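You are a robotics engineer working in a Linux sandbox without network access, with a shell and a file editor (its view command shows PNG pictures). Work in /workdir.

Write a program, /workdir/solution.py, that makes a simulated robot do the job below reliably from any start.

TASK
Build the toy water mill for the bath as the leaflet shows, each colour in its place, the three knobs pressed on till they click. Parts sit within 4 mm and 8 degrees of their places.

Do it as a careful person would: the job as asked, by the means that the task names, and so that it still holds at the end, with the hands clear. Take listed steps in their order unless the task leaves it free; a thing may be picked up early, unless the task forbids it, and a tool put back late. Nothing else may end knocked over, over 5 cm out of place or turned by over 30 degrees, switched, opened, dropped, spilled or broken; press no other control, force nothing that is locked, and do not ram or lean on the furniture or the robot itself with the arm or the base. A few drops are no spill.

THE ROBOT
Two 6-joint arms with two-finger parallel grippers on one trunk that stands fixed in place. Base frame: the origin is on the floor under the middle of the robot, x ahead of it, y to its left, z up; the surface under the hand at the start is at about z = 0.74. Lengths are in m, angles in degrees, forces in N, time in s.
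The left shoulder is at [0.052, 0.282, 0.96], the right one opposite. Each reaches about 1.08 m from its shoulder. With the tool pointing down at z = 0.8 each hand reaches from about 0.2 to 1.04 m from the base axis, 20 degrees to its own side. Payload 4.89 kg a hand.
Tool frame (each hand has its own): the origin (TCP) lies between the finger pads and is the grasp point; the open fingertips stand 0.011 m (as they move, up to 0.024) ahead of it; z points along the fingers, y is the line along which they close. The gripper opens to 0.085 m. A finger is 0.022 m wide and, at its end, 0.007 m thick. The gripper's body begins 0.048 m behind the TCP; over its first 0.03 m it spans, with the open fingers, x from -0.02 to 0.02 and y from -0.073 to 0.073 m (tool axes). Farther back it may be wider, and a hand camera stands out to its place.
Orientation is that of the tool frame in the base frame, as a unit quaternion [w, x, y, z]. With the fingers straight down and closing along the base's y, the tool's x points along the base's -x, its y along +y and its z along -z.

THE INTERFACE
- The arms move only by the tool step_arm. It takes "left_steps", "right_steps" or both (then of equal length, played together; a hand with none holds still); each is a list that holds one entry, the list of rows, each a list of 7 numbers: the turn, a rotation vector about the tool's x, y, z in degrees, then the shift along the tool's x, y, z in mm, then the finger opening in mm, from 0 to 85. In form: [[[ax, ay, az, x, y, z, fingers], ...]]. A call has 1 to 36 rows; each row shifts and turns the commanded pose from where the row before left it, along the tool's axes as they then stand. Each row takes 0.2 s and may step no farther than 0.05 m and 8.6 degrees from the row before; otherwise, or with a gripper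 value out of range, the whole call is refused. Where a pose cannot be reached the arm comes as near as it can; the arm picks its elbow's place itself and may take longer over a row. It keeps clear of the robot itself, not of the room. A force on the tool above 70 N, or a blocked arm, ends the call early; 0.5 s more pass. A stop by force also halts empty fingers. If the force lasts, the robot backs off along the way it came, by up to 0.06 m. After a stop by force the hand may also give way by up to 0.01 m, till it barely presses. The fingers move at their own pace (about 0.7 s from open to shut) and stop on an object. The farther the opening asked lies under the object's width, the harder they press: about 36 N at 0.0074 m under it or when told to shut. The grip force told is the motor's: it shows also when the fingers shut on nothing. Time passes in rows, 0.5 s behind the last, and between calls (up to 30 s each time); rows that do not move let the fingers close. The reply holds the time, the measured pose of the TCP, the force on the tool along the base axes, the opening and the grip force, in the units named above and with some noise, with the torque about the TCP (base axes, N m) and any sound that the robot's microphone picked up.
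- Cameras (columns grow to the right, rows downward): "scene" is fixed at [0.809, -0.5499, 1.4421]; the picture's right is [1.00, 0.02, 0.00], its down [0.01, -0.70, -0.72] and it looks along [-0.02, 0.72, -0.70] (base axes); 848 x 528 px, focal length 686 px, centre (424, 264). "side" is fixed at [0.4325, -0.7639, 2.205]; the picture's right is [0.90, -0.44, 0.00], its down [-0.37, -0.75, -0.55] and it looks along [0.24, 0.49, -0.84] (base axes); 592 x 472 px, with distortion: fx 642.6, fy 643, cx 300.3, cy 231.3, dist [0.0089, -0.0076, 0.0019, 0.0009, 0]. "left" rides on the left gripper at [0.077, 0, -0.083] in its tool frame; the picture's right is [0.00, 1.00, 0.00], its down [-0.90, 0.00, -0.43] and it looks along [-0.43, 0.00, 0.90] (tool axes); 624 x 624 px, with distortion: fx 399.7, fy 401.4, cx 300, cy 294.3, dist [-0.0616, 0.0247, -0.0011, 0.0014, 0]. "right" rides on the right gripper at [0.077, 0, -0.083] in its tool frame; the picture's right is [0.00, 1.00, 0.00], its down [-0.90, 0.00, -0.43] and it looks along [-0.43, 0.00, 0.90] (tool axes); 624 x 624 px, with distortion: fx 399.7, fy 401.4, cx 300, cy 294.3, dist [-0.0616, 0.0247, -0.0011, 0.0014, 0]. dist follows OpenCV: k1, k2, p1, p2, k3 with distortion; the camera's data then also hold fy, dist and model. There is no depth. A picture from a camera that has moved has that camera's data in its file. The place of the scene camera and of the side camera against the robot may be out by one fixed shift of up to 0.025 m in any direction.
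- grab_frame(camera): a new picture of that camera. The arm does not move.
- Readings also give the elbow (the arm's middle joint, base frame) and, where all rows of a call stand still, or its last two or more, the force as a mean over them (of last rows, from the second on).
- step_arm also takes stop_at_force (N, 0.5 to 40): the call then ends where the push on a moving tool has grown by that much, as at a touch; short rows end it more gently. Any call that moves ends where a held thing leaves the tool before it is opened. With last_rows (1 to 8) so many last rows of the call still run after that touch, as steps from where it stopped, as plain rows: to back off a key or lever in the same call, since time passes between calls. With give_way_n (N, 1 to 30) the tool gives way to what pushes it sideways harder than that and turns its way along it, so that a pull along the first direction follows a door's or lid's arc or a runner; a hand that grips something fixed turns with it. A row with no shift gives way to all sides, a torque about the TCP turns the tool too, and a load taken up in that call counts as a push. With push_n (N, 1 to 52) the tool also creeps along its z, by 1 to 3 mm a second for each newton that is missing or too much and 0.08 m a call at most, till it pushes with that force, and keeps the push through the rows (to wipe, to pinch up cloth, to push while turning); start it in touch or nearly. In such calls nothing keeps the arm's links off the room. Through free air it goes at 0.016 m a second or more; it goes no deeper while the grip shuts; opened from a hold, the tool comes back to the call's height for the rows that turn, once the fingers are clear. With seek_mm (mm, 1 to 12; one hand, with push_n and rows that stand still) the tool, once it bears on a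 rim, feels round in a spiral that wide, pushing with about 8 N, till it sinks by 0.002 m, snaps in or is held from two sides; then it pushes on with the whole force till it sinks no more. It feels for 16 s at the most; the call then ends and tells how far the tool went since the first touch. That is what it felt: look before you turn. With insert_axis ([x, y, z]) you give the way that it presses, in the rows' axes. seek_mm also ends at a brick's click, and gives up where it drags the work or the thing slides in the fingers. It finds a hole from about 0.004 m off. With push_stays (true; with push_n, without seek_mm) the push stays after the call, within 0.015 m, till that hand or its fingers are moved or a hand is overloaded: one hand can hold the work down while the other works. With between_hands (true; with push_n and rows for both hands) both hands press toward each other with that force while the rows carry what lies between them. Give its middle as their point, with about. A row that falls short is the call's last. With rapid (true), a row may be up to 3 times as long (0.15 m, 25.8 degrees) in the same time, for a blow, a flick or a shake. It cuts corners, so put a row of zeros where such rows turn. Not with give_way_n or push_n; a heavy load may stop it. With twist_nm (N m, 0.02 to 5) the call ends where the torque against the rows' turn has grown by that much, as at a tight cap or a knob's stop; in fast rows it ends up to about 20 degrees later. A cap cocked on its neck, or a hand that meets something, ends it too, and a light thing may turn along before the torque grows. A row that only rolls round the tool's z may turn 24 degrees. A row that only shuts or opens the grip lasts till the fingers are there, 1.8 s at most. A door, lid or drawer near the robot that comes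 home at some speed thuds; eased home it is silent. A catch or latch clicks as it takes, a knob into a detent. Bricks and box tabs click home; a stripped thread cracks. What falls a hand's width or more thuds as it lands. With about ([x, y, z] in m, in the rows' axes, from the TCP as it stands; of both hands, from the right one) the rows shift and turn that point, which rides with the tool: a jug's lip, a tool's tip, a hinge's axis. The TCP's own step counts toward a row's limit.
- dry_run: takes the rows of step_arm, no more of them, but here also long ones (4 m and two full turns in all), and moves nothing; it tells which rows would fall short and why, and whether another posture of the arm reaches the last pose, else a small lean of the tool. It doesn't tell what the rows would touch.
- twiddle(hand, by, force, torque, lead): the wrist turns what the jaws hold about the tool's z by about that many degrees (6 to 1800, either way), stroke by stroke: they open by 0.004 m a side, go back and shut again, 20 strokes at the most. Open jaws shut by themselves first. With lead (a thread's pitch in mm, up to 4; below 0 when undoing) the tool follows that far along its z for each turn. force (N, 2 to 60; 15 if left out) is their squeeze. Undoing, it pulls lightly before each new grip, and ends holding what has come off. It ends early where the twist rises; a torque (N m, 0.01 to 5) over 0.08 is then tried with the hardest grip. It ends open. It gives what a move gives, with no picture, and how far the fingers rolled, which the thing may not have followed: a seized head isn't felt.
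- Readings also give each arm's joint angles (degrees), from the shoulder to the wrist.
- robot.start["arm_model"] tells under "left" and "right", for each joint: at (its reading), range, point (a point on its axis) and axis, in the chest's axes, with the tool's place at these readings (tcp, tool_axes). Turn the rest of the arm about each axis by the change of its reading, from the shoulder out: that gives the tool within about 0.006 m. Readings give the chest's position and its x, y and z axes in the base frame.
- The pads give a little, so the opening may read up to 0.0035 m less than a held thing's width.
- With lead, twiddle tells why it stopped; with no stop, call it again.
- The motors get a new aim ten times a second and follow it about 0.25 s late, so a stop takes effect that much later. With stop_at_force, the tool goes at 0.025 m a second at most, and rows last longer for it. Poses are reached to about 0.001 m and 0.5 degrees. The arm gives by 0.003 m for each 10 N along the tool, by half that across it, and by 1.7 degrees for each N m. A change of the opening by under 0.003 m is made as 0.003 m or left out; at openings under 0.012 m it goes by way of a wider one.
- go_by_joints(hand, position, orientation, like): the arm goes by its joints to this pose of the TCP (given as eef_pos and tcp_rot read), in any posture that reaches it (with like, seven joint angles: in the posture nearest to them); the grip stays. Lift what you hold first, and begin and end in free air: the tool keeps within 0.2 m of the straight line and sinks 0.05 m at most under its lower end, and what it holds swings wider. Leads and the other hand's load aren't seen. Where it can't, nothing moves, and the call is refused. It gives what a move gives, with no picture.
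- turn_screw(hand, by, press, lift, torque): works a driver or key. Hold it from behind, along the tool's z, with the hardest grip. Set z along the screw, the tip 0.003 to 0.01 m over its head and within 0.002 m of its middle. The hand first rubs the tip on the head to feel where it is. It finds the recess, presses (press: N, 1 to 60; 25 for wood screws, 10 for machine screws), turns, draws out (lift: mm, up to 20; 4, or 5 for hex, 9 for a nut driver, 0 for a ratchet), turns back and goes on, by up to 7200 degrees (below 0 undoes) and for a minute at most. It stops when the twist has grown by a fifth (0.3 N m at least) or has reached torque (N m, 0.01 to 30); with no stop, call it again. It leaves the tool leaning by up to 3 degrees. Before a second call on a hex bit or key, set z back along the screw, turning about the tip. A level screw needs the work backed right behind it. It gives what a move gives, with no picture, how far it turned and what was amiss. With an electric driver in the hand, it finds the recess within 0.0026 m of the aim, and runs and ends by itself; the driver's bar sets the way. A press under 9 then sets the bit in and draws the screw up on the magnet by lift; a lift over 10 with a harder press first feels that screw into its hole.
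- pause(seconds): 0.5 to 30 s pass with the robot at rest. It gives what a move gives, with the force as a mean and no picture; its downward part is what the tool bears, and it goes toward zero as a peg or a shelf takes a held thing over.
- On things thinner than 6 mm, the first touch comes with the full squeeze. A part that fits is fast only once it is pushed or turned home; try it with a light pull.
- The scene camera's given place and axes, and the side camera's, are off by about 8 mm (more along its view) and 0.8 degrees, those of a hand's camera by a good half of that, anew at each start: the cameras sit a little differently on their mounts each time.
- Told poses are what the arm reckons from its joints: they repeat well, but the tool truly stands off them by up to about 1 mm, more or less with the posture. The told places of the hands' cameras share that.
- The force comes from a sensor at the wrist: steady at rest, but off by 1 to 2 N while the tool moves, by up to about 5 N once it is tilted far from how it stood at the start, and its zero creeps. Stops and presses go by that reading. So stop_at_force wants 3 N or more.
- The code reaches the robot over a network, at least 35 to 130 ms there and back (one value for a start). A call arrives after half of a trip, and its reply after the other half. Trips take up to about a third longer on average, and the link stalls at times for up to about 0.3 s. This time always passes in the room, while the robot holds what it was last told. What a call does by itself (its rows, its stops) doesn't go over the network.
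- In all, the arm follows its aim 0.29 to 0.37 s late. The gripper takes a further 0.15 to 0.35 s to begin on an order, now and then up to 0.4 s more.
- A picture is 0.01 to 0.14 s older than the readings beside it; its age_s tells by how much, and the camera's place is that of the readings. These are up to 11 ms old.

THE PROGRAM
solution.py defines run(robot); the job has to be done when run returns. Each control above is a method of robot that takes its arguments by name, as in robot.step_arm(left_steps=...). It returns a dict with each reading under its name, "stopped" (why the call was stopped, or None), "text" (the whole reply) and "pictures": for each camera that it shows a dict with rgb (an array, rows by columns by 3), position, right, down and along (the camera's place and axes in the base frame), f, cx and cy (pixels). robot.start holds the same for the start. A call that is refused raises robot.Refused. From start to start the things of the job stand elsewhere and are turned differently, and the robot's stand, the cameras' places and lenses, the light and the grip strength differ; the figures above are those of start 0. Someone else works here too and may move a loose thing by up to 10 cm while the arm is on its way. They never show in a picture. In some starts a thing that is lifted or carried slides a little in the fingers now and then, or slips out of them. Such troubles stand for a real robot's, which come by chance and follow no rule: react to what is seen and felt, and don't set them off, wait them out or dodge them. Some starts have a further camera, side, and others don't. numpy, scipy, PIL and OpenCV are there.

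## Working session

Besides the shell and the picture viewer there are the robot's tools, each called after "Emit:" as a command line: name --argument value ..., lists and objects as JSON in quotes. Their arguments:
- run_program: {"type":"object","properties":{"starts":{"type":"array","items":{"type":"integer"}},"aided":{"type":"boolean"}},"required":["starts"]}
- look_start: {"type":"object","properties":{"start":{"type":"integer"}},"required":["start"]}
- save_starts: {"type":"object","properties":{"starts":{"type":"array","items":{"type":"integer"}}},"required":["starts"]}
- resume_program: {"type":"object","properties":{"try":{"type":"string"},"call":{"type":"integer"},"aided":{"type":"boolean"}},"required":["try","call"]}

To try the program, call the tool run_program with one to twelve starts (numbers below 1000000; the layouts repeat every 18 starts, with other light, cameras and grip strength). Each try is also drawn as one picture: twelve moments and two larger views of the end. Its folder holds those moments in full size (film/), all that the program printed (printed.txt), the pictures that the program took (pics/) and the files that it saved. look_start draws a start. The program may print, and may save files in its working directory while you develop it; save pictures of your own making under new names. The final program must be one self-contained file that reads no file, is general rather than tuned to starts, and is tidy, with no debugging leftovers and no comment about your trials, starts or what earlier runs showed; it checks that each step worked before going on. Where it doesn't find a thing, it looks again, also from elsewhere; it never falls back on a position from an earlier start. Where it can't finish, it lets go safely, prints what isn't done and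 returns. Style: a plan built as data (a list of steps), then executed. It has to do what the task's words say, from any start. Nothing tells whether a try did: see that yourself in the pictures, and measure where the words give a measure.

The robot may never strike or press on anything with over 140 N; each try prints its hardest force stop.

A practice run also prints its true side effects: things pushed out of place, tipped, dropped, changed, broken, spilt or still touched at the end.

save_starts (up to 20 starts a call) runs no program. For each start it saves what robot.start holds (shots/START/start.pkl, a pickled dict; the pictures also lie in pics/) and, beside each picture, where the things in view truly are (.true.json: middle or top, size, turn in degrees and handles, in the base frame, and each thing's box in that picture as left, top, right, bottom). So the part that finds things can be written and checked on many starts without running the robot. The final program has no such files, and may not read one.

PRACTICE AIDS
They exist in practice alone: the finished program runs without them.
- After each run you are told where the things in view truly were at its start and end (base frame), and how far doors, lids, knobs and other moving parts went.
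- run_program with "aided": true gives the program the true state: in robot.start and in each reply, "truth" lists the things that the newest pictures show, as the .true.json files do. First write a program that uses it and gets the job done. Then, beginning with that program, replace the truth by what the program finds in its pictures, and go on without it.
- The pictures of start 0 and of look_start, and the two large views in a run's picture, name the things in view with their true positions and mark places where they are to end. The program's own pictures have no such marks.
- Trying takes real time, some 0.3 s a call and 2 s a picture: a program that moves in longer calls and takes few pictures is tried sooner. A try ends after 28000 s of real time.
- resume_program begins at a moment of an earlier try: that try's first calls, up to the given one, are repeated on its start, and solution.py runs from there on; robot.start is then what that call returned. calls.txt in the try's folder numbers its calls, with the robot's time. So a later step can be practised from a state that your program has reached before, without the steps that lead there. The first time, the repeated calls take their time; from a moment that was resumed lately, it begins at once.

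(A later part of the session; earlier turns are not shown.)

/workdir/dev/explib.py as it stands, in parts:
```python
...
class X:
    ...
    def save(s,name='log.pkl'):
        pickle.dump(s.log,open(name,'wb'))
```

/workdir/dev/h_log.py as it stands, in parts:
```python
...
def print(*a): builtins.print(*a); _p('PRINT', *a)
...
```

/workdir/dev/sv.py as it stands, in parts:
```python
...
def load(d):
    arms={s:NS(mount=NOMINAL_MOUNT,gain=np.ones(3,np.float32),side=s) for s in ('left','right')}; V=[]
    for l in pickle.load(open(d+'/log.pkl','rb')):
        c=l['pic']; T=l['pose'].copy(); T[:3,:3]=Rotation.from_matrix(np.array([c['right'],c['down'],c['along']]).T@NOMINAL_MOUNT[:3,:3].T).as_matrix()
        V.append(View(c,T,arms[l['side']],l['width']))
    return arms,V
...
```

```bash
cd /workdir; sed -n 150,260p runs/025_start82/calls.txt | tr '\n' ';'; echo; ls runs/025_start82/pics | tr '\n' ' ' | cut -c1-6000
```

```text
150 353.2 s grab_frame;151 355.0 s step_arm;152 360.5 s step_arm;153 361.7 s step_arm;154 364.2 s step_arm;155 364.2 s grab_frame;156 373.7 s step_arm;157 380.9 s step_arm;158 381.0 s grab_frame;159 386.0 s step_arm;160 386.1 s grab_frame;161 388.0 s step_arm;162 390.4 s step_arm;163 394.3 s step_arm;164 394.4 s grab_frame;165 397.8 s step_arm;166 397.9 s grab_frame;167 399.7 s step_arm;168 402.7 s step_arm;169 404.0 s step_arm;170 406.4 s step_arm;171 406.5 s grab_frame;172 411.3 s step_arm;173 411.3 s grab_frame;174 416.9 s step_arm;175 416.9 s grab_frame;176 419.0 s step_arm;177 421.5 s step_arm;178 426.2 s step_arm;179 426.2 s grab_frame;180 428.0 s step_arm;181 428.3 s grab_frame;182 430.0 s step_arm;183 433.4 s step_arm;184 434.6 s step_arm;185 437.1 s step_arm;186 437.2 s grab_frame;187 440.2 s step_arm;188 440.2 s grab_frame;189 442.1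 s step_arm;190 444.2 s step_arm;191 445.6 s step_arm;192 447.1 s step_arm;193 448.5 s step_arm;194 450.5 s step_arm;195 455.1 s step_arm;196 457.9 s step_arm;197 458.0 s grab_frame;198 462.1 s step_arm;199 462.2 s grab_frame;200 463.7 s step_arm;201 466.1 s step_arm;202 470.8 s step_arm;203 470.9 s grab_frame;204 472.4 s step_arm;205 474.9 s step_arm;206 479.8 s step_arm;207 479.8 s grab_frame;208 481.6 s step_arm;209 487.2 s step_arm;210 488.6 s step_arm;211 491.1 s step_arm;212 494.6 s step_arm;213 494.6 s grab_frame;214 496.9 s step_arm;215 497.0 s grab_frame;216 499.9 s step_arm;217 499.9 s grab_frame;218 502.2 s step_arm;219 502.3 s grab_frame;220 505.2 s step_arm;221 509.9 s step_arm;222 509.9 s grab_frame;223 512.0 s step_arm;224 512.0 s grab_frame;225 514.7 s step_arm;226 514.8 s grab_frame;227 523.6 s step_arm;228 529.3 s step_arm;229 529.4 s grab_frame;230 533.5 s step_arm;231 533.5 s grab_frame;232 541.2 s step_arm;233 541.3 s grab_frame;234 555.5 s step_arm;235 555.5 s grab_frame;236 562.5 s step_arm;237 568.6 s step_arm;238 568.6 s grab_frame;239 575.0 s step_arm;240 581.6 s step_arm;241 581.7 s grab_frame;242 599.3 s step_arm;243 599.3 s grab_frame;244 602.5 s step_arm;245 602.5 s grab_frame;246 608.4 s step_arm;247 608.4 s grab_frame;248 620.7 s step_arm;249 620.7 s grab_frame;250 623.0 s step_arm;251 623.1 s grab_frame;252 626.0 s step_arm;253 626.0 s grab_frame;254 628.3 s step_arm;255 628.4 s grab_frame;256 631.3 s step_arm;257 636.0 s step_arm;258 636.0 s grab_frame;259 638.4 s step_arm;260 638.4 s grab_frame;
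000_left.json 000_left.png 000_right.json 000_right.png 000_scene.json 000_scene.png 000_side.json 000_side.png 004_left.json 004_left.png 006_left.json 006_left.png 009_left.json 009_left.png 011_left.json 011_left.png 015_right.json 015_right.png 018_right.json 018_right.png 020_right.json 020_right.png 024_left.json 024_left.png 027_left.json 027_left.png 032_left.json 032_left.png 034_left.json 034_left.png 040_left.json 040_left.png 043_left.json 043_left.png 046_left.json 046_left.png 051_left.json 051_left.png 053_left.json 053_left.png 059_left.json 059_left.png 063_right.json 063_right.png 066_right.json 066_right.png 070_right.json 070_right.png 073_right.json 073_right.png 079_right.json 079_right.png 083_left.json 083_left.png 085_left.json 085_left.png 090_left.json 090_left.png 093_left.json 093_left.png 099_left.json 099_left.png 101_left.json 101_left.png 103_left.json 103_left.png 108_left.json 108_left.png 110_left.json 110_left.png 116_left.json 116_left.png 119_left.json 119_left.png 121_left.json 121_left.png 126_left.json 126_left.png 128_left.json 128_left.png 134_left.json 134_left.png 136_left.json 136_left.png 138_left.json 138_left.png 143_left.json 143_left.png 145_left.json 145_left.png 151_left.json 151_left.png 153_left.json 153_left.png 155_left.json 155_left.png 160_left.json 160_left.png 162_left.json 162_left.png 168_left.json 168_left.png 171_right.json 171_right.png 174_right.json 174_right.png 178_right.json 178_right.png 180_right.json 180_right.png 186_right.json 186_right.png 190_left.json 190_left.png 192_left.json 192_left.png 196_left.json 196_left.png 198_left.json 198_left.png 204_left.json 204_left.png 206_left.json 206_left.png 208_left.json 208_left.png 213_left.json 213_left.png 215_left.json 215_left.png 220_left.json 220_left.png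 222_left.json 222_left.png 232_left.json 232_left.png 234_left.json 234_left.png 238_left.json 238_left.png 243_left.json 243_left.png 249_left.json 249_left.png 251_left.json 251_left.png 253_left.json 253_left.png 256_left.json 256_left.png 259_right.json 259_right.png 261_right.json 261_right.png 263_right.json 263_right.png 267_left.json 267_left.png 269_left.json 269_left.png 271_left.json 271_left.png 273_left.json 273_left.png 277_right.json 277_right.png 280_left.json 280_left.png 283_left.json 283_left.png 285_left.json 285_left.png 287_left.json 287_left.png 289_left.json 289_left.png 291_left.json 291_left.png 293_left.json 293_left.png 295_left.json 295_left.png 299_right.json 299_right.png 301_right.json 301_right.png 303_right.json 303_right.png 306_left.json 306_left.png 309_left.json 309_left.png 311_left.json 311_left.png 313_left.json 313_left.png 315_left.json 315_left.png 317_left.json 317_left.png 319_left.json 319_left.png 322_right.json 322_right.png 324_right.json 324_right.png 327_right.json 327_right.png 330_left.json 330_left.png 332_left.json 332_left.png 334_left.json 334_left.png 337_left.json 337_left.png 339_left.json 339_left.png 341_left.json 341_left.png 343_left.json 343_left.png 346_right.json 346_right.png 348_right.json 348_right.png 350_right.json 350_right.png 354_left.json 354_left.png 356_left.json 356_left.png 358_left.json 358_left.png 360_left.json 360_left.png 362_left.json 362_left.png 364_left.json 364_left.png 366_left.json 366_left.png 369_right.json 369_right.png 371_right.json 371_right.png 373_right.json 373_right.png 377_left.json 377_left.png 380_left.json 380_left.png 382_left.json 382_left.png 384_left.json 384_left.png 386_left.json 386_left.png 388_left.json 388_left.png 390_left.json 390_left.png 393_right.json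 393_right.png 396_right.json 396_right.png 398_right.json 398_right.png 401_left.json 401_left.png 403_left.json 403_left.png 405_left.json 405_left.png 407_left.json 407_left.png 410_left.json 410_left.png 412_left.json 412_left.png 414_left.json 414_left.png 417_right.json 417_right.png 419_right.json 419_right.png 421_right.json 421_right.png 424_left.json 424_left.png 426_left.json 426_left.png 428_left.json 428_left.png 431_left.json 431_left.png 433_left.json 433_left.png 435_left.json 435_left.png 437_left.json 437_left.png 440_right.json 440_right.png 442_right.json 442_right.png 444_right.json 444_right.png 447_left.json 447_left.png 449_left.json 449_left.png 451_left.json 451_left.png 454_left.json 454_left.png 456_left.json 456_left.png 458_left.json 458_left.png 460_left.json 460_left.png 463_right.json 463_right.png 465_right.json 465_right.png 467_right.json 467_right.png 470_left.json 470_left.png 472_left.json 472_left.png 474_left.json 474_left.png 477_left.json 477_left.png 479_left.json 479_left.png 481_left.json 481_left.png 483_left.json 483_left.png 486_right.json 486_right.png 488_right.json 488_right.png 490_right.json 490_right.png 493_left.json 493_left.png 495_left.json 495_left.png 497_left.json 497_left.png 500_left.json 500_left.png 502_left.json 502_left.png 504_left.json 504_left.png 506_left.json 506_left.png 509_right.json 509_right.png 511_right.json 511_right.png 513_right.json 513_right.png 516_left.json 516_left.png 518_left.json 518_left.png 520_left.json 520_left.png 522_left.json 522_left.png 525_left.json 525_left.png 527_left.json 527_left.png 529_left.json 529_left.png 532_right.json 532_right.png 534_right.json 534_right.png 536_right.json 536_right.png 539_left.json 539_left.png 541_left.json 541_left.png 543_left.json 543_left.png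 
```

```bash
cd /workdir; cat src/60_planning.py
```

```text
# ---------------------------------------------------------------------------------------------
# Planning grasps and ways. Every part is approached and left straight from above.
# ---------------------------------------------------------------------------------------------

# An empty hand travels over the tallest loose part, wherever that is; a part is carried low, lest it fall far.
TRAVEL_FLOOR, CARRY_FLOOR = TABLE + 118, TABLE + 22
# The middle of the table's handiest area, and how near to the table's front edge a part may be brought.
HANDY, FRONT_LIMIT = np.array([760, 30, TABLE]), 630.0
TAKE_GAP, RELEASE_GAP, CLEARANCE = 6.0, 4.0, 1.2
# How far the fingertips may reach past the middle of a grip.
BITES = (16, 12, 9, 7, 5.5, 4, 2.5, 1, 0)


class Mishap(Exception):
    """Something didn't go as planned."""


class Terrain:
    """The tops of parts, as obstacles for whatever comes from above, and the least height for travel."""
    CORNER, CELLS, CELL = np.array([200.0, -800.0], np.float32), (550, 800), 2.0

    def __init__(self, parts, floor=TRAVEL_FLOOR):
        self.tops, self.floor = {0: np.zeros(self.CELLS, np.float32)}, floor
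        for part in parts:
            points = part.points(1.4)
            np.maximum.at(self.tops[0].ravel(), self.cells(points), np.float32(points[:, 2]))

    def cells(self, points):
        rows, columns = (np.clip(np.int32((points[..., k] - self.CORNER[k]) / self.CELL + 0.5), 0, self.CELLS[k] - 1)
                         for k in (0, 1))
        return rows * self.CELLS[1] + columns

    def top(self, cells, margin):
        if margin not in self.tops:
            size = 2 * round(margin / self.CELL) + 1
            form = cv2.MORPH_ELLIPSE if margin < 30 else cv2.MORPH_RECT
            self.tops[margin] = cv2.dilate(self.tops[0], cv2.getStructuringElement(form, (size, size)))
        return self.tops[margin].ravel()[cells]

    def overlaps(self, points, *margins):
        """How far each set of points has to rise to stand over all that lies within each margin of it."""
        cells = self.cells(points)
        return [(self.top(cells, margin) - points[..., 2]).max(-1) for margin in margins]

    def travel_rise(self, points):
        """How far each set of points has to rise to travel; below zero if it could go lower."""
        return np.maximum(self.overlaps(points, 20)[0] + 20, self.floor - points[..., 2].min(-1))

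    def clear_of(self, pose, points):
        """The tool pose, raised till these points on the tool can travel."""
        return raised(pose, max(self.travel_rise(apply(pose, points)), 0))

    def meets_arm(self, arm, angles):
        return self.overlaps(arm.chain.wrist(angles), 70)[0] > -70


@dataclass(frozen=True, eq=False)
class Grasp:
    """The tool's pose in a part's frame, for one of its grips."""
    grip: Grip
    tool: np.ndarray
    bite: float


@lru_cache(maxsize=None)
def grasps_of(shape):
    return [Grasp(grip, shift(*grip.middle) @ swing(Y, np.array(grip.across)) @ turn(Y, lean)
                  @ shift(z=bite - tip_reach(grip.width)), bite)
            for grip in shape.grips for lean in np.arange(-180, 180, 7.5) for bite in BITES]


def stance_costs(arm, part, tools, width, gap, terrain):
    """How awkward each tool pose is, with the fingers round the part; inf where it can't be taken up."""
    opening = round(width + 2 * gap)
    hand = hand_points(opening) + Z * (tip_reach(width) - tip_reach(opening))
    costs = np.full(len(tools), np.inf)
    upright = (tools[:, 2, 2] < -0.54) & (np.abs(tools[:, 2, 1]) < 0.35)
    unwound = np.einsum("nij,ij->n", tools[:, :3, :3], DOWN[:3, :3]) > -0.85
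    live = np.flatnonzero(upright & unwound)
    live = live[apply_each(tools[live], hand[ConvexHull(hand).vertices])[..., 2].min(1) > TABLE + CLEARANCE]
    points = apply_each(tools[live], hand)
    touching, *near = (overlap > -CLEARANCE for overlap in terrain.overlaps(points, 2, 4, 6, 10, 16))
    free = ~touching & (Terrain([part]).overlaps(points, 0)[0] < -CLEARANCE)
    live, points, near = live[free], points[free], np.array(near)[:, free]
    if not len(live):
        return costs
    rise = np.maximum(terrain.travel_rise(points), terrain.travel_rise(part.points(8))) + 15
    (low, easy), (high, easy_high) = arm.chain.solve(tools[live]), arm.chain.solve(raised(tools[live], rise))
    elbow, roll = np.minimum(low, high)[:, Chain.ELBOW], low[:, Chain.ROLL]
    lean = np.degrees(np.arcsin(-tools[live, 2, 0]))
    cost = np.array([1.5, 0.6, 0.3, 0.15]) @ near + ((lean - 5) / 25) ** 2 + (roll / 100) ** 2
    cost += (np.maximum(35 - elbow, 0) / 14) ** 2 + np.abs(np.degrees(tools[live, 2, 1])) / 2.5
    costs[live] = np.where(easy & easy_high & ~terrain.meets_arm(arm, low), cost, np.inf)
    return costs


def fingertip_stances(leans):
    """Tool poses, all round and at these leans, with the shut fingertips at the origin; and the lean of each."""
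    tips = [spin @ turn(Y, -lean) @ DOWN @ shift(z=-tip_reach(0)) for lean in leans for spin in turns(Z, 24)]
    return np.array(tips), np.repeat(leans, 24)


def pressing_stance(arms, knob, terrain):
    """An arm, and the tool's pose in the knob's frame at which its shut fingertips touch the knob's top."""
    tips, leans = fingertip_stances(range(0, 25, 4))
    tips = raised(tips, knob.mesh.high[2])
    costs = np.array([stance_costs(arm, knob, raised(knob.pose @ tips, 8), 0, 0, terrain) for arm in arms])
    costs += (leans / 6) ** 2
    if np.isinf(costs.min()):
        raise Mishap(f"no hand reaches the {knob.kind}'s top")
    side, k = np.unravel_index(costs.argmin(), costs.shape)
    return arms[side], tips[k]


@dataclass(eq=False)
class Stop:
    """Where a part is let go, and the pose at which it then comes to rest."""
    release: np.ndarray
    rest: np.ndarray
    effort: float = 0.0


@dataclass
class Carry:
    """A way to take a part from a pose to a stop with one grasp. The twins turn it at both ends."""
    cost: float
    arm: Arm = None
    grasp: Grasp = None
    start_twin: np.ndarray = None
    end_twin: np.ndarray = None
    stop: Stop = None


@dataclass
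class Shove:
    """A push with shut fingertips: the tool's pose at its start, and the way that it goes."""
    cost: float
    arm: Arm = None
    start: np.ndarray = None
    way: np.ndarray = None


def cheapest(options):
    """The option that costs least; None if none is feasible."""
    return min((option for option in options if option and np.isfinite(option.cost)), key=lambda option: option.cost,
               default=None)


def tipped(shape, rest, other):
    """Poses, tipped on the table from one rest toward another, from which the part drops back into the first."""
    corners = shape.mesh.hull.points[shape.mesh.hull.vertices]
    toward = max(shape.twins[:, :3, :3] @ other[2, :3] @ rest[:3, :3].T, key=lambda up: up[2])
    axis, poses = np.cross(toward, Z), []
    for degrees in range(5, 85, 5):
        pose = turn(unit(axis), degrees) @ rest
        lowest = min(corners, key=lambda corner: corner @ pose[2, :3])
        poses.append(shift(*apply(rest, lowest) * [1, 1, 0] - apply(pose, lowest)) @ pose)
    heights = [apply(pose, shape.mesh.mass_centre)[2] for pose in poses]
    safe = int(np.argmax(np.diff(heights, append=0) < 0)) - 3
    return [poses[safe], poses[safe // 2]] if norm(axis) > 0.3 and safe > 1 else []


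def remoteness(spots):
    return norm((spots - HANDY) * [2, 1, 0])


def free_spots(terrain, room, count):
    """Places on the table, well apart, with this much room around them; the handiest first."""
    spots = np.mgrid[660:880:15, -260:520:15, TABLE:TABLE + 1].reshape(3, -1).T
    cramped = sum(terrain.top(terrain.cells(spots), round(room + margin)) > 0 for margin in (12, 25, 40, 55, 90))
    chosen = []
    for k in np.argsort(remoteness(spots) + 90 * cramped):
        if cramped[k] < 5 and len(chosen) < count and all(norm(spots[k] - spot) > 100 for spot in chosen):
            chosen.append(spots[k])
    return chosen


class Planner:
    """Finds how to carry one part among the others, shunning the tool poses that have failed before."""

    def __init__(self, arms, part, terrain, failed):
        self.arms, self.part, self.terrain, self.failed, self.known = arms, part, terrain, failed, {}
        self.tumbled = (part.pose @ part.shape.twins)[:, 2, 2].max() < 0.98
        self.spots = free_spots(terrain, part.mesh.radius, 3)

    def tool_costs(self, arm, pose, tools, width, gap):
        costs = stance_costs(arm, Part(self.part.kind, pose), tools, width, gap, self.terrain)
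        for failed in self.failed:
            near = norm(tools[:, :3, 3] - failed[:3, 3]) < 30
            costs += 8 * near * ramp(norm((tools - failed)[:, :3, :3].reshape(-1, 9)), 1.2, 0.2)
        return costs

    def stances(self, arm, pose, gap):
        """For each grasp and each of the part's twins, the cost of holding it at this pose."""
        key, shape = (arm.side, pose.tobytes(), gap), self.part.shape
            costs = []
            for grip, grasps in itertools.groupby(grasps_of(shape), lambda grasp: grasp.grip):
                tools = (pose @ shape.twins @ np.array([grasp.tool for grasp in grasps])[:, None]).reshape(-1, 4, 4)
                costs.append(self.tool_costs(arm, pose, tools, grip.width, gap).reshape(-1, len(shape.twins)))
            self.known[key] = np.vstack(costs)

    def carry(self, start, stop, into_mill=False):
        """The best single grasp from a pose to a stop. A part that isn't round is turned no more than need be."""
        shape, options = self.part.shape, [Carry(np.inf)]
        grasps, twins = grasps_of(shape), shape.twins
        before, after = ((pose @ twins)[:, :3, :3] for pose in (start, stop.release))
        turning = 0 if shape.turned else 1.5 - 0.5 * np.einsum("sij,tij->st", before, after)
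        slanting = np.array([grasp.tool[:3, 2] for grasp in grasps]) @ after[:, 2].T > -0.78
        shallow = np.array([[4 / (1 + grasp.bite / 2)] for grasp in grasps])
        for arm in self.arms:
            take = self.stances(arm, start, TAKE_GAP) + shallow
            live = np.flatnonzero(np.isfinite(take.min(1)))
            if len(live):
                leave = self.stances(arm, stop.release, RELEASE_GAP if into_mill else TAKE_GAP)
                costs = take[live, :, None] + (leave + 10 * into_mill * slanting)[live, None] + turning
                k, first, last = np.unravel_index(costs.argmin(), costs.shape)
                options.append(Carry(costs.min() + stop.effort, arm, grasps[live[k]], twins[first], twins[last], stop))
        return min(options, key=lambda carry: carry.cost)

    def stopovers(self, spot, yaw):
        """Ways to set the part down at a spot, to be grasped anew: upright or, if it has tumbled, in any way."""
        shape, stops = self.part.shape, []
        rests = shape.rests if self.tumbled else shape.rests[:1]
        for k, rest in enumerate(rests):
            farther = rests[k + 1:k + 2] if shape.turned else rests[k + 1:]
            leaning = [pose for other in farther for pose in tipped(shape, rest, other)]
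            for spin in (0, 90, 180, 270, 45, 225):
                there = shift(*spot) @ turn(Z, yaw + spin)
                if spin == 0 or not (shape.turned and abs(rest[2, 2]) > 0.99):
                    resting = there @ rest
                    stops.append(Stop(resting, resting, 3))
                stops += [Stop(there @ pose, resting, 4 + angle(pose[2, :3], rest[2, :3]) / 12) for pose in leaning]
        return stops

    def first_leg(self, end):
        """The carry to begin with: to the end, or to a stopover from which the end is easier to reach; or None."""
        start = self.part.pose
        if all(np.isinf(self.stances(arm, start, TAKE_GAP).min()) for arm in self.arms):
            return None
        best = self.carry(start, end, into_mill=True)
        cost = best.cost
        for spot in self.spots:
            if cost < (25 if best.stop is not end else 12):
                break
            stops = self.stopovers(spot, heading(end.rest[:, 0]))
            rests = {id(stop.rest): stop.rest for stop in stops}
            onward = {key: self.carry(rest, end, into_mill=True).cost for key, rest in rests.items()}
            for key in 2 * [*rests] if self.tumbled else ():
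                ways = [self.carry(rests[key], stop).cost + onward[id(stop.rest)] for stop in stops]
                onward[key] = min(onward[key], *ways)
            for stop in stops:
                first = self.carry(start, stop)
                if first.cost + onward[id(stop.rest)] < cost:
                    best, cost = first, first.cost + onward[id(stop.rest)]
        return cheapest([best])

    def aside(self):
        """The best carry to a free spot, or None."""
        start = self.part.pose
        stops = [stop for spot in self.spots for stop in self.stopovers(spot, heading(start[:, 0]))]
        return cheapest(self.carry(start, stop) for stop in stops)

    def pushes(self):
        """Pushes as (cost, way, height): they slide the part into the open or, if it is there, topple it."""
        points, pose, middle = self.part.points(3), self.part.pose, self.part.middle
        low, high = points[:, 2].min(), points[:, 2].max()
        tangled, hemmed_in = self.terrain.overlaps(points, 0, 25)
        for direction in level(circle(1, 16), 0):
            way = 60 * direction
            swept = points + np.linspace(0, way, 7)[1:, None]
            if self.terrain.overlaps(swept, 0)[0].max() > max(tangled, 0) + 2:
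                continue
            if direction[0] < 0 and swept[..., 0].min() < FRONT_LIMIT:
                continue
            crowding = sum(overlap > 0 for overlap in self.terrain.overlaps(swept[-1], 4, 12, 25, 40))
            if self.tumbled and hemmed_in < 0 and remoteness(middle) < 330:
                stoutness = np.ptp(points @ direction) / (high - low)
                yield crowding + 6 * stoutness + 4 * (1 + direction @ pose[:3, 2]), way, high - 6
            else:
                for height in np.linspace(low + 2.5, high - 5, 4):
                    yield 3 * crowding + remoteness(middle + way) / 12 + (height - low) / 6, way, height

    def shoves(self, cost, way, height):
        """For each arm, the best stance for a push through the part's centre of mass."""
        pose, direction = self.part.pose, unit(way)
        centre, points = apply(pose, self.part.mesh.mass_centre), self.part.points(3)
        ahead, aside = np.array([direction, np.cross(Z, direction)]) @ (points - centre).T
        met = ahead[(np.abs(aside) < 14) & (points[:, 2] > height + 2)]
        if not len(met):
            return
        tips, leans = fingertip_stances((0, 20, 35, 50))
        start = shift(*(centre + (met.min() - 18) * direction)[:2], height)
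        tools = raised(start @ tips, PAD_HALF_WIDTH * np.sin(np.radians(leans)))
        for arm in self.arms:
            stages = [shift(*gone) for gone in np.linspace(0, way, 5)]
            costs = np.max([self.tool_costs(arm, stage @ pose, stage @ tools, 0, 0) for stage in stages], 0)
            yield Shove(cost + costs.min() / 2, arm, tools[costs.argmin()], way)

    def best_shove(self):
        best = None
        for push in sorted(self.pushes(), key=lambda push: push[0]):
            if not best or push[0] < best.cost:
                best = cheapest([best, *self.shoves(*push)])
        return best


def mileage(poses):
    """How far along a way each of its poses lies, counting turns too."""
    shifts = norm(np.diff(poses[:, :3, 3], axis=0))
    spins = norm(np.diff(poses[:, :3, :3], axis=0).reshape(-1, 9))
    return np.r_[0, np.cumsum(np.maximum(shifts, 150 * spins))]


def route(arm, goal, terrain, cargo, low):
    """A way from the arm's aim to a goal, clear for these points on the tool; if low, it hugs the terrain."""
    for back in (0, 80, 170):
        poses = np.array([arm.aim, *path(arm.aim, [shift(-back) @ arm.aim, shift(-back) @ goal, goal], 6, 2)])
        rises = terrain.travel_rise(apply_each(poses, cargo))
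        rises[[0, -1]] = np.maximum(rises[[0, -1]], 0)
        heights = poses[:, 2, 3] + (rises if low else np.maximum(rises, 0))
        heights = np.minimum(np.maximum.accumulate(heights), np.maximum.accumulate(heights[::-1])[::-1])
        along = mileage(raised(poses, -poses[:, 2, 3]))
        poses[:, 2, 3] = (heights - 2 * np.abs(along - along[:, None])).max(1)
        angles, easy = arm.chain.solve(poses)
        if easy[6:].all() and not terrain.meets_arm(arm, angles)[6:].any():
            _, kept = np.unique(mileage(poses) // 22, return_index=True)
            return [*poses[kept], poses[-1], goal]
    raise Mishap("no free way was found")
```

```bash
cd /workdir; python3 - <<'E'
from PIL import Image, ImageDraw
import json
names="160_left 162_left 168_left 171_right 174_right 178_right 180_right 186_right 190_left 192_left 196_left 198_left 204_left 206_left 208_left 213_left 215_left 220_left 222_left 232_left".split()
W=380
im=Image.new('RGB',(W*5,W*4))
for k,n in enumerate(names):
    p=Image.open(f'runs/025_start82/pics/{n}.png').convert('RGB').resize((W,W))
    ImageDraw.Draw(p).text((4,4),n,fill=(255,0,255))
    im.paste(p,(k%5*W,k//5*W))
    j=json.load(open(f'runs/025_start82/pics/{n}.json'))
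    print(n,[round(x*1000) for x in j['position']],[round(x,2) for x in j['along']], {k:v for k,v in j.items() if k in('time_s','age_s')})
im.save('view/s82a.png')
E
```

```text
160_left [751, 209, 967] [0.83, -0.02, -0.56] {'age_s': 0.035}
162_left [751, 209, 956] [0.83, -0.02, -0.56] {'age_s': 0.024}
168_left [751, 209, 969] [0.83, -0.02, -0.55] {'age_s': 0.044}
171_right [769, -145, 938] [0.03, 0.65, -0.76] {'age_s': 0.049}
174_right [770, -145, 824] [0.02, 0.65, -0.76] {'age_s': 0.035}
178_right [760, 58, 966] [0.65, -0.01, -0.76] {'age_s': 0.048}
180_right [761, 58, 957] [0.65, -0.01, -0.76] {'age_s': 0.047}
186_right [760, 57, 952] [0.65, -0.01, -0.76] {'age_s': 0.055}
190_left [693, -73, 948] [0.48, -0.26, -0.84] {'age_s': 0.024}
192_left [692, -74, 850] [0.48, -0.25, -0.84] {'age_s': 0.028}
196_left [820, 184, 980] [0.26, -0.48, -0.84] {'age_s': 0.031}
198_left [821, 183, 958] [0.26, -0.47, -0.84] {'age_s': 0.041}
204_left [820, 182, 979] [0.25, -0.46, -0.85] {'age_s': 0.029}
206_left [743, 368, 953] [0.49, -0.24, -0.84] {'age_s': 0.029}
208_left [742, 368, 840] [0.49, -0.23, -0.84] {'age_s': 0.045}
213_left [816, 136, 984] [0.26, -0.48, -0.84] {'age_s': 0.028}
215_left [818, 136, 971] [0.26, -0.48, -0.84] {'age_s': 0.047}
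220_left [818, 136, 990] [0.26, -0.48, -0.84] {'age_s': 0.028}
222_left [780, 80, 993] [0.47, -0.14, -0.87] {'age_s': 0.03}
232_left [756, -68, 944] [0.56, 0.34, -0.76] {'age_s': 0.02}
```

View /workdir/view/s82a.png

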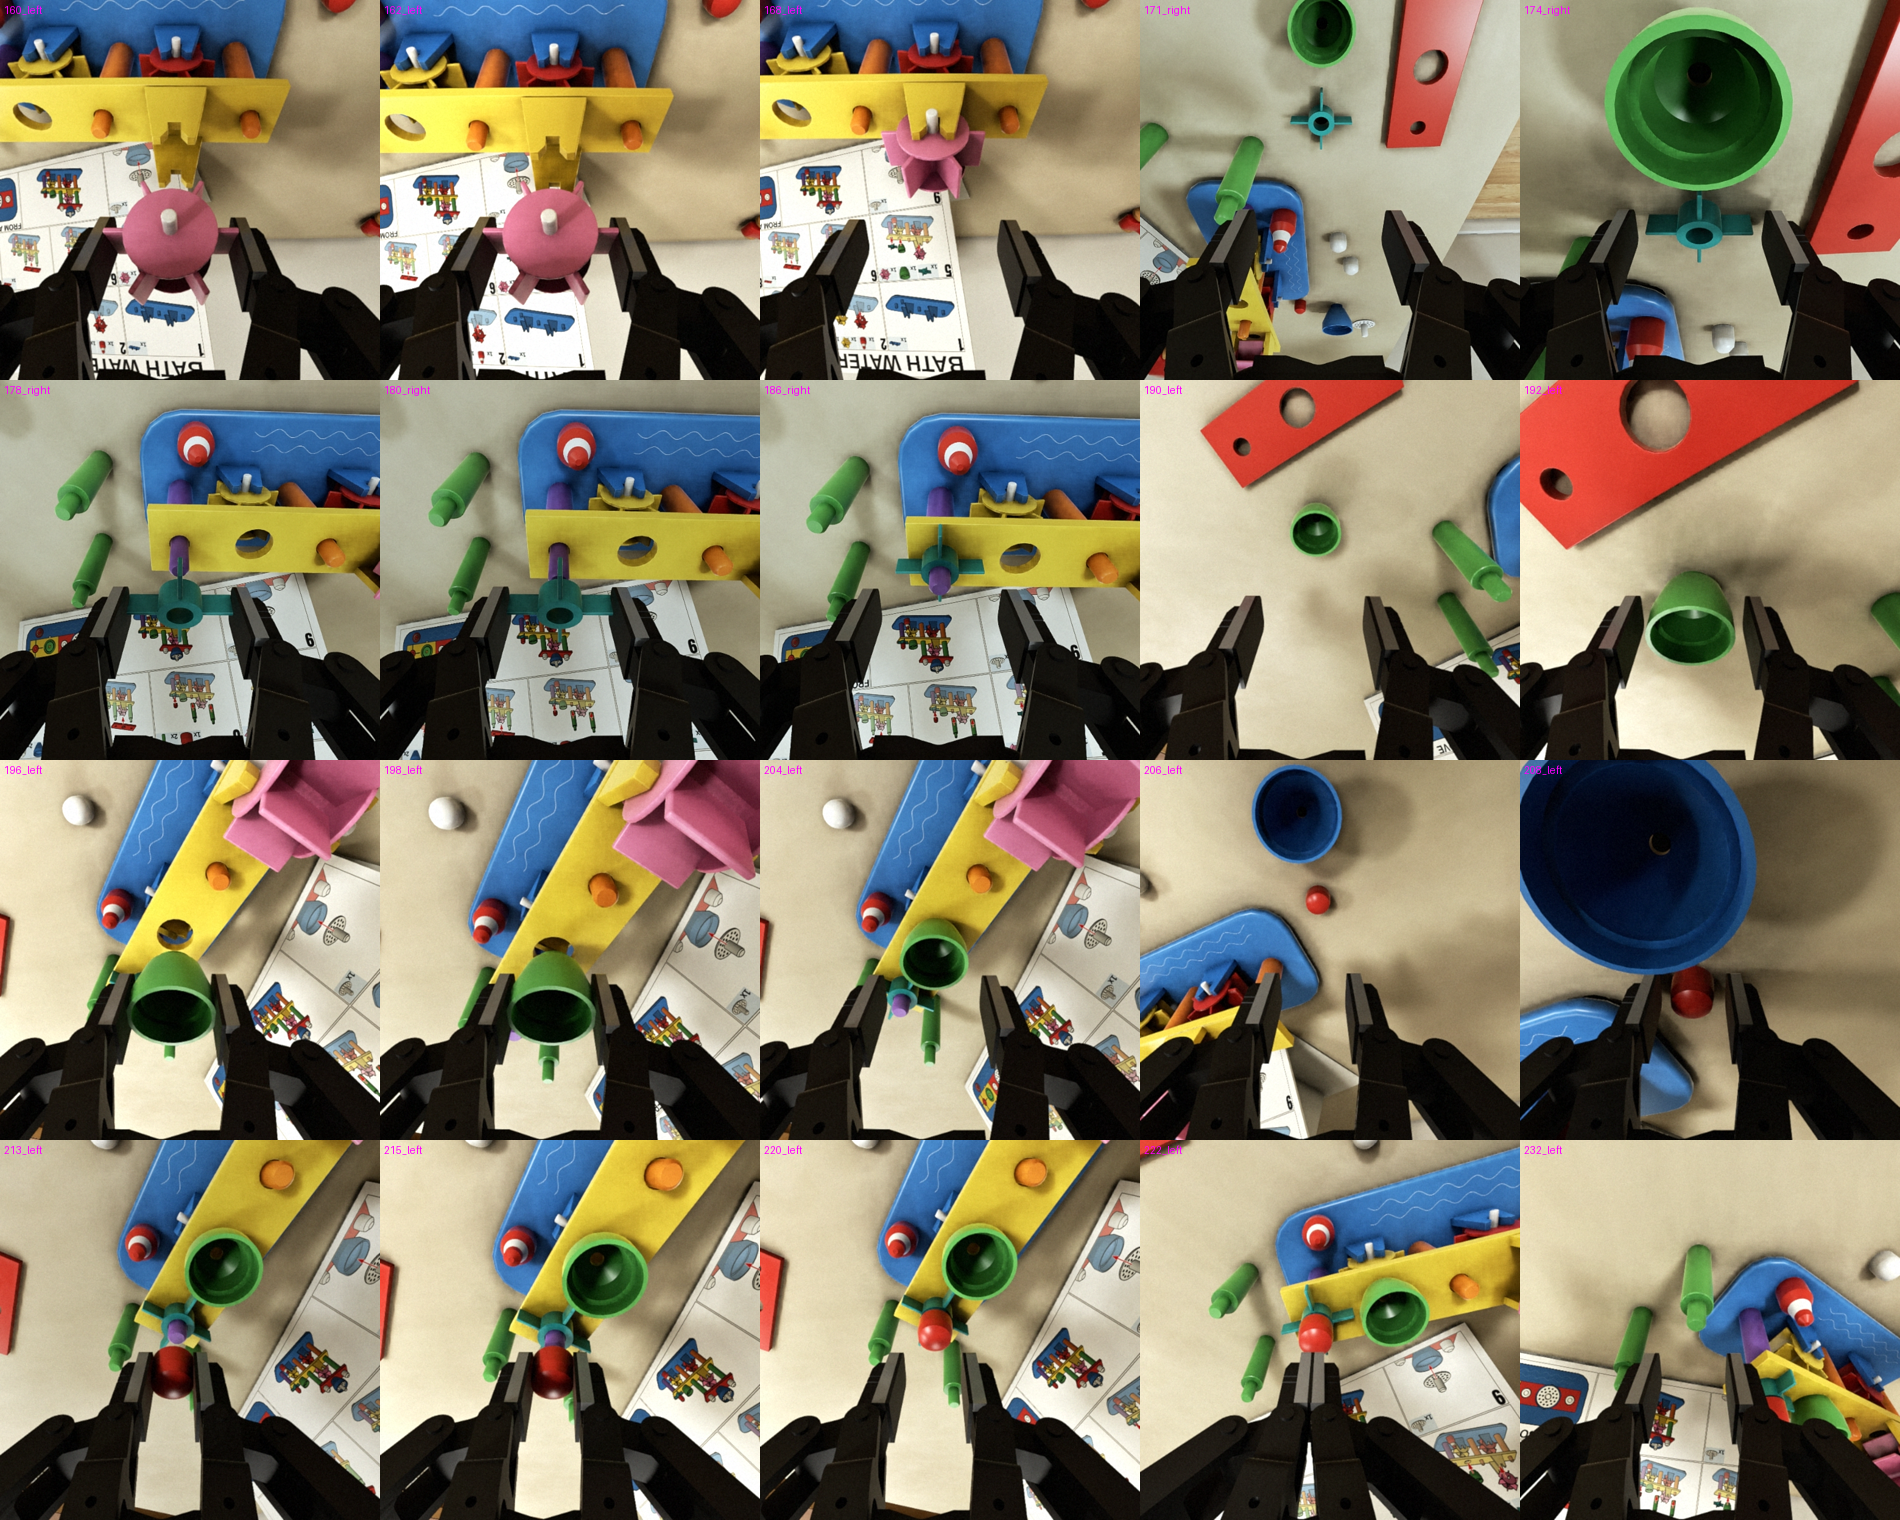

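```bash
cd /workdir; python3 - <<'E'
from PIL import Image, ImageDraw
import json
names="232_left 234_left 238_left 243_left 249_left 251_left".split()
W=624
im=Image.new('RGB',(W*3,W*2))
for k,n in enumerate(names):
    p=Image.open(f'runs/025_start82/pics/{n}.png').convert('RGB').resize((W,W))
    ImageDraw.Draw(p).text((4,4),n,fill=(255,0,255))
    im.paste(p,(k%3*W,k//3*W))
    j=json.load(open(f'runs/025_start82/pics/{n}.json'))
    print(n,[round(x*1000) for x in j['position']],[round(x,2) for x in j['along']], [round(x,2) for x in j['right']])
im.save('view/s82b.png')
E
```

```text
232_left [756, -68, 944] [0.56, 0.34, -0.76] [-0.52, 0.85, -0.0]
234_left [760, -74, 868] [0.53, 0.38, -0.76] [-0.59, 0.81, -0.0]
238_left [816, 173, 1020] [0.34, 0.56, -0.76] [-0.85, 0.53, 0.0]
243_left [760, -77, 922] [0.52, 0.38, -0.76] [-0.6, 0.8, -0.01]
249_left [633, 171, 1074] [0.43, 0.0, -0.9] [-0.0, 1.0, -0.0]
251_left [717, 233, 1069] [0.67, -0.31, -0.67] [0.43, 0.9, 0.0]
```

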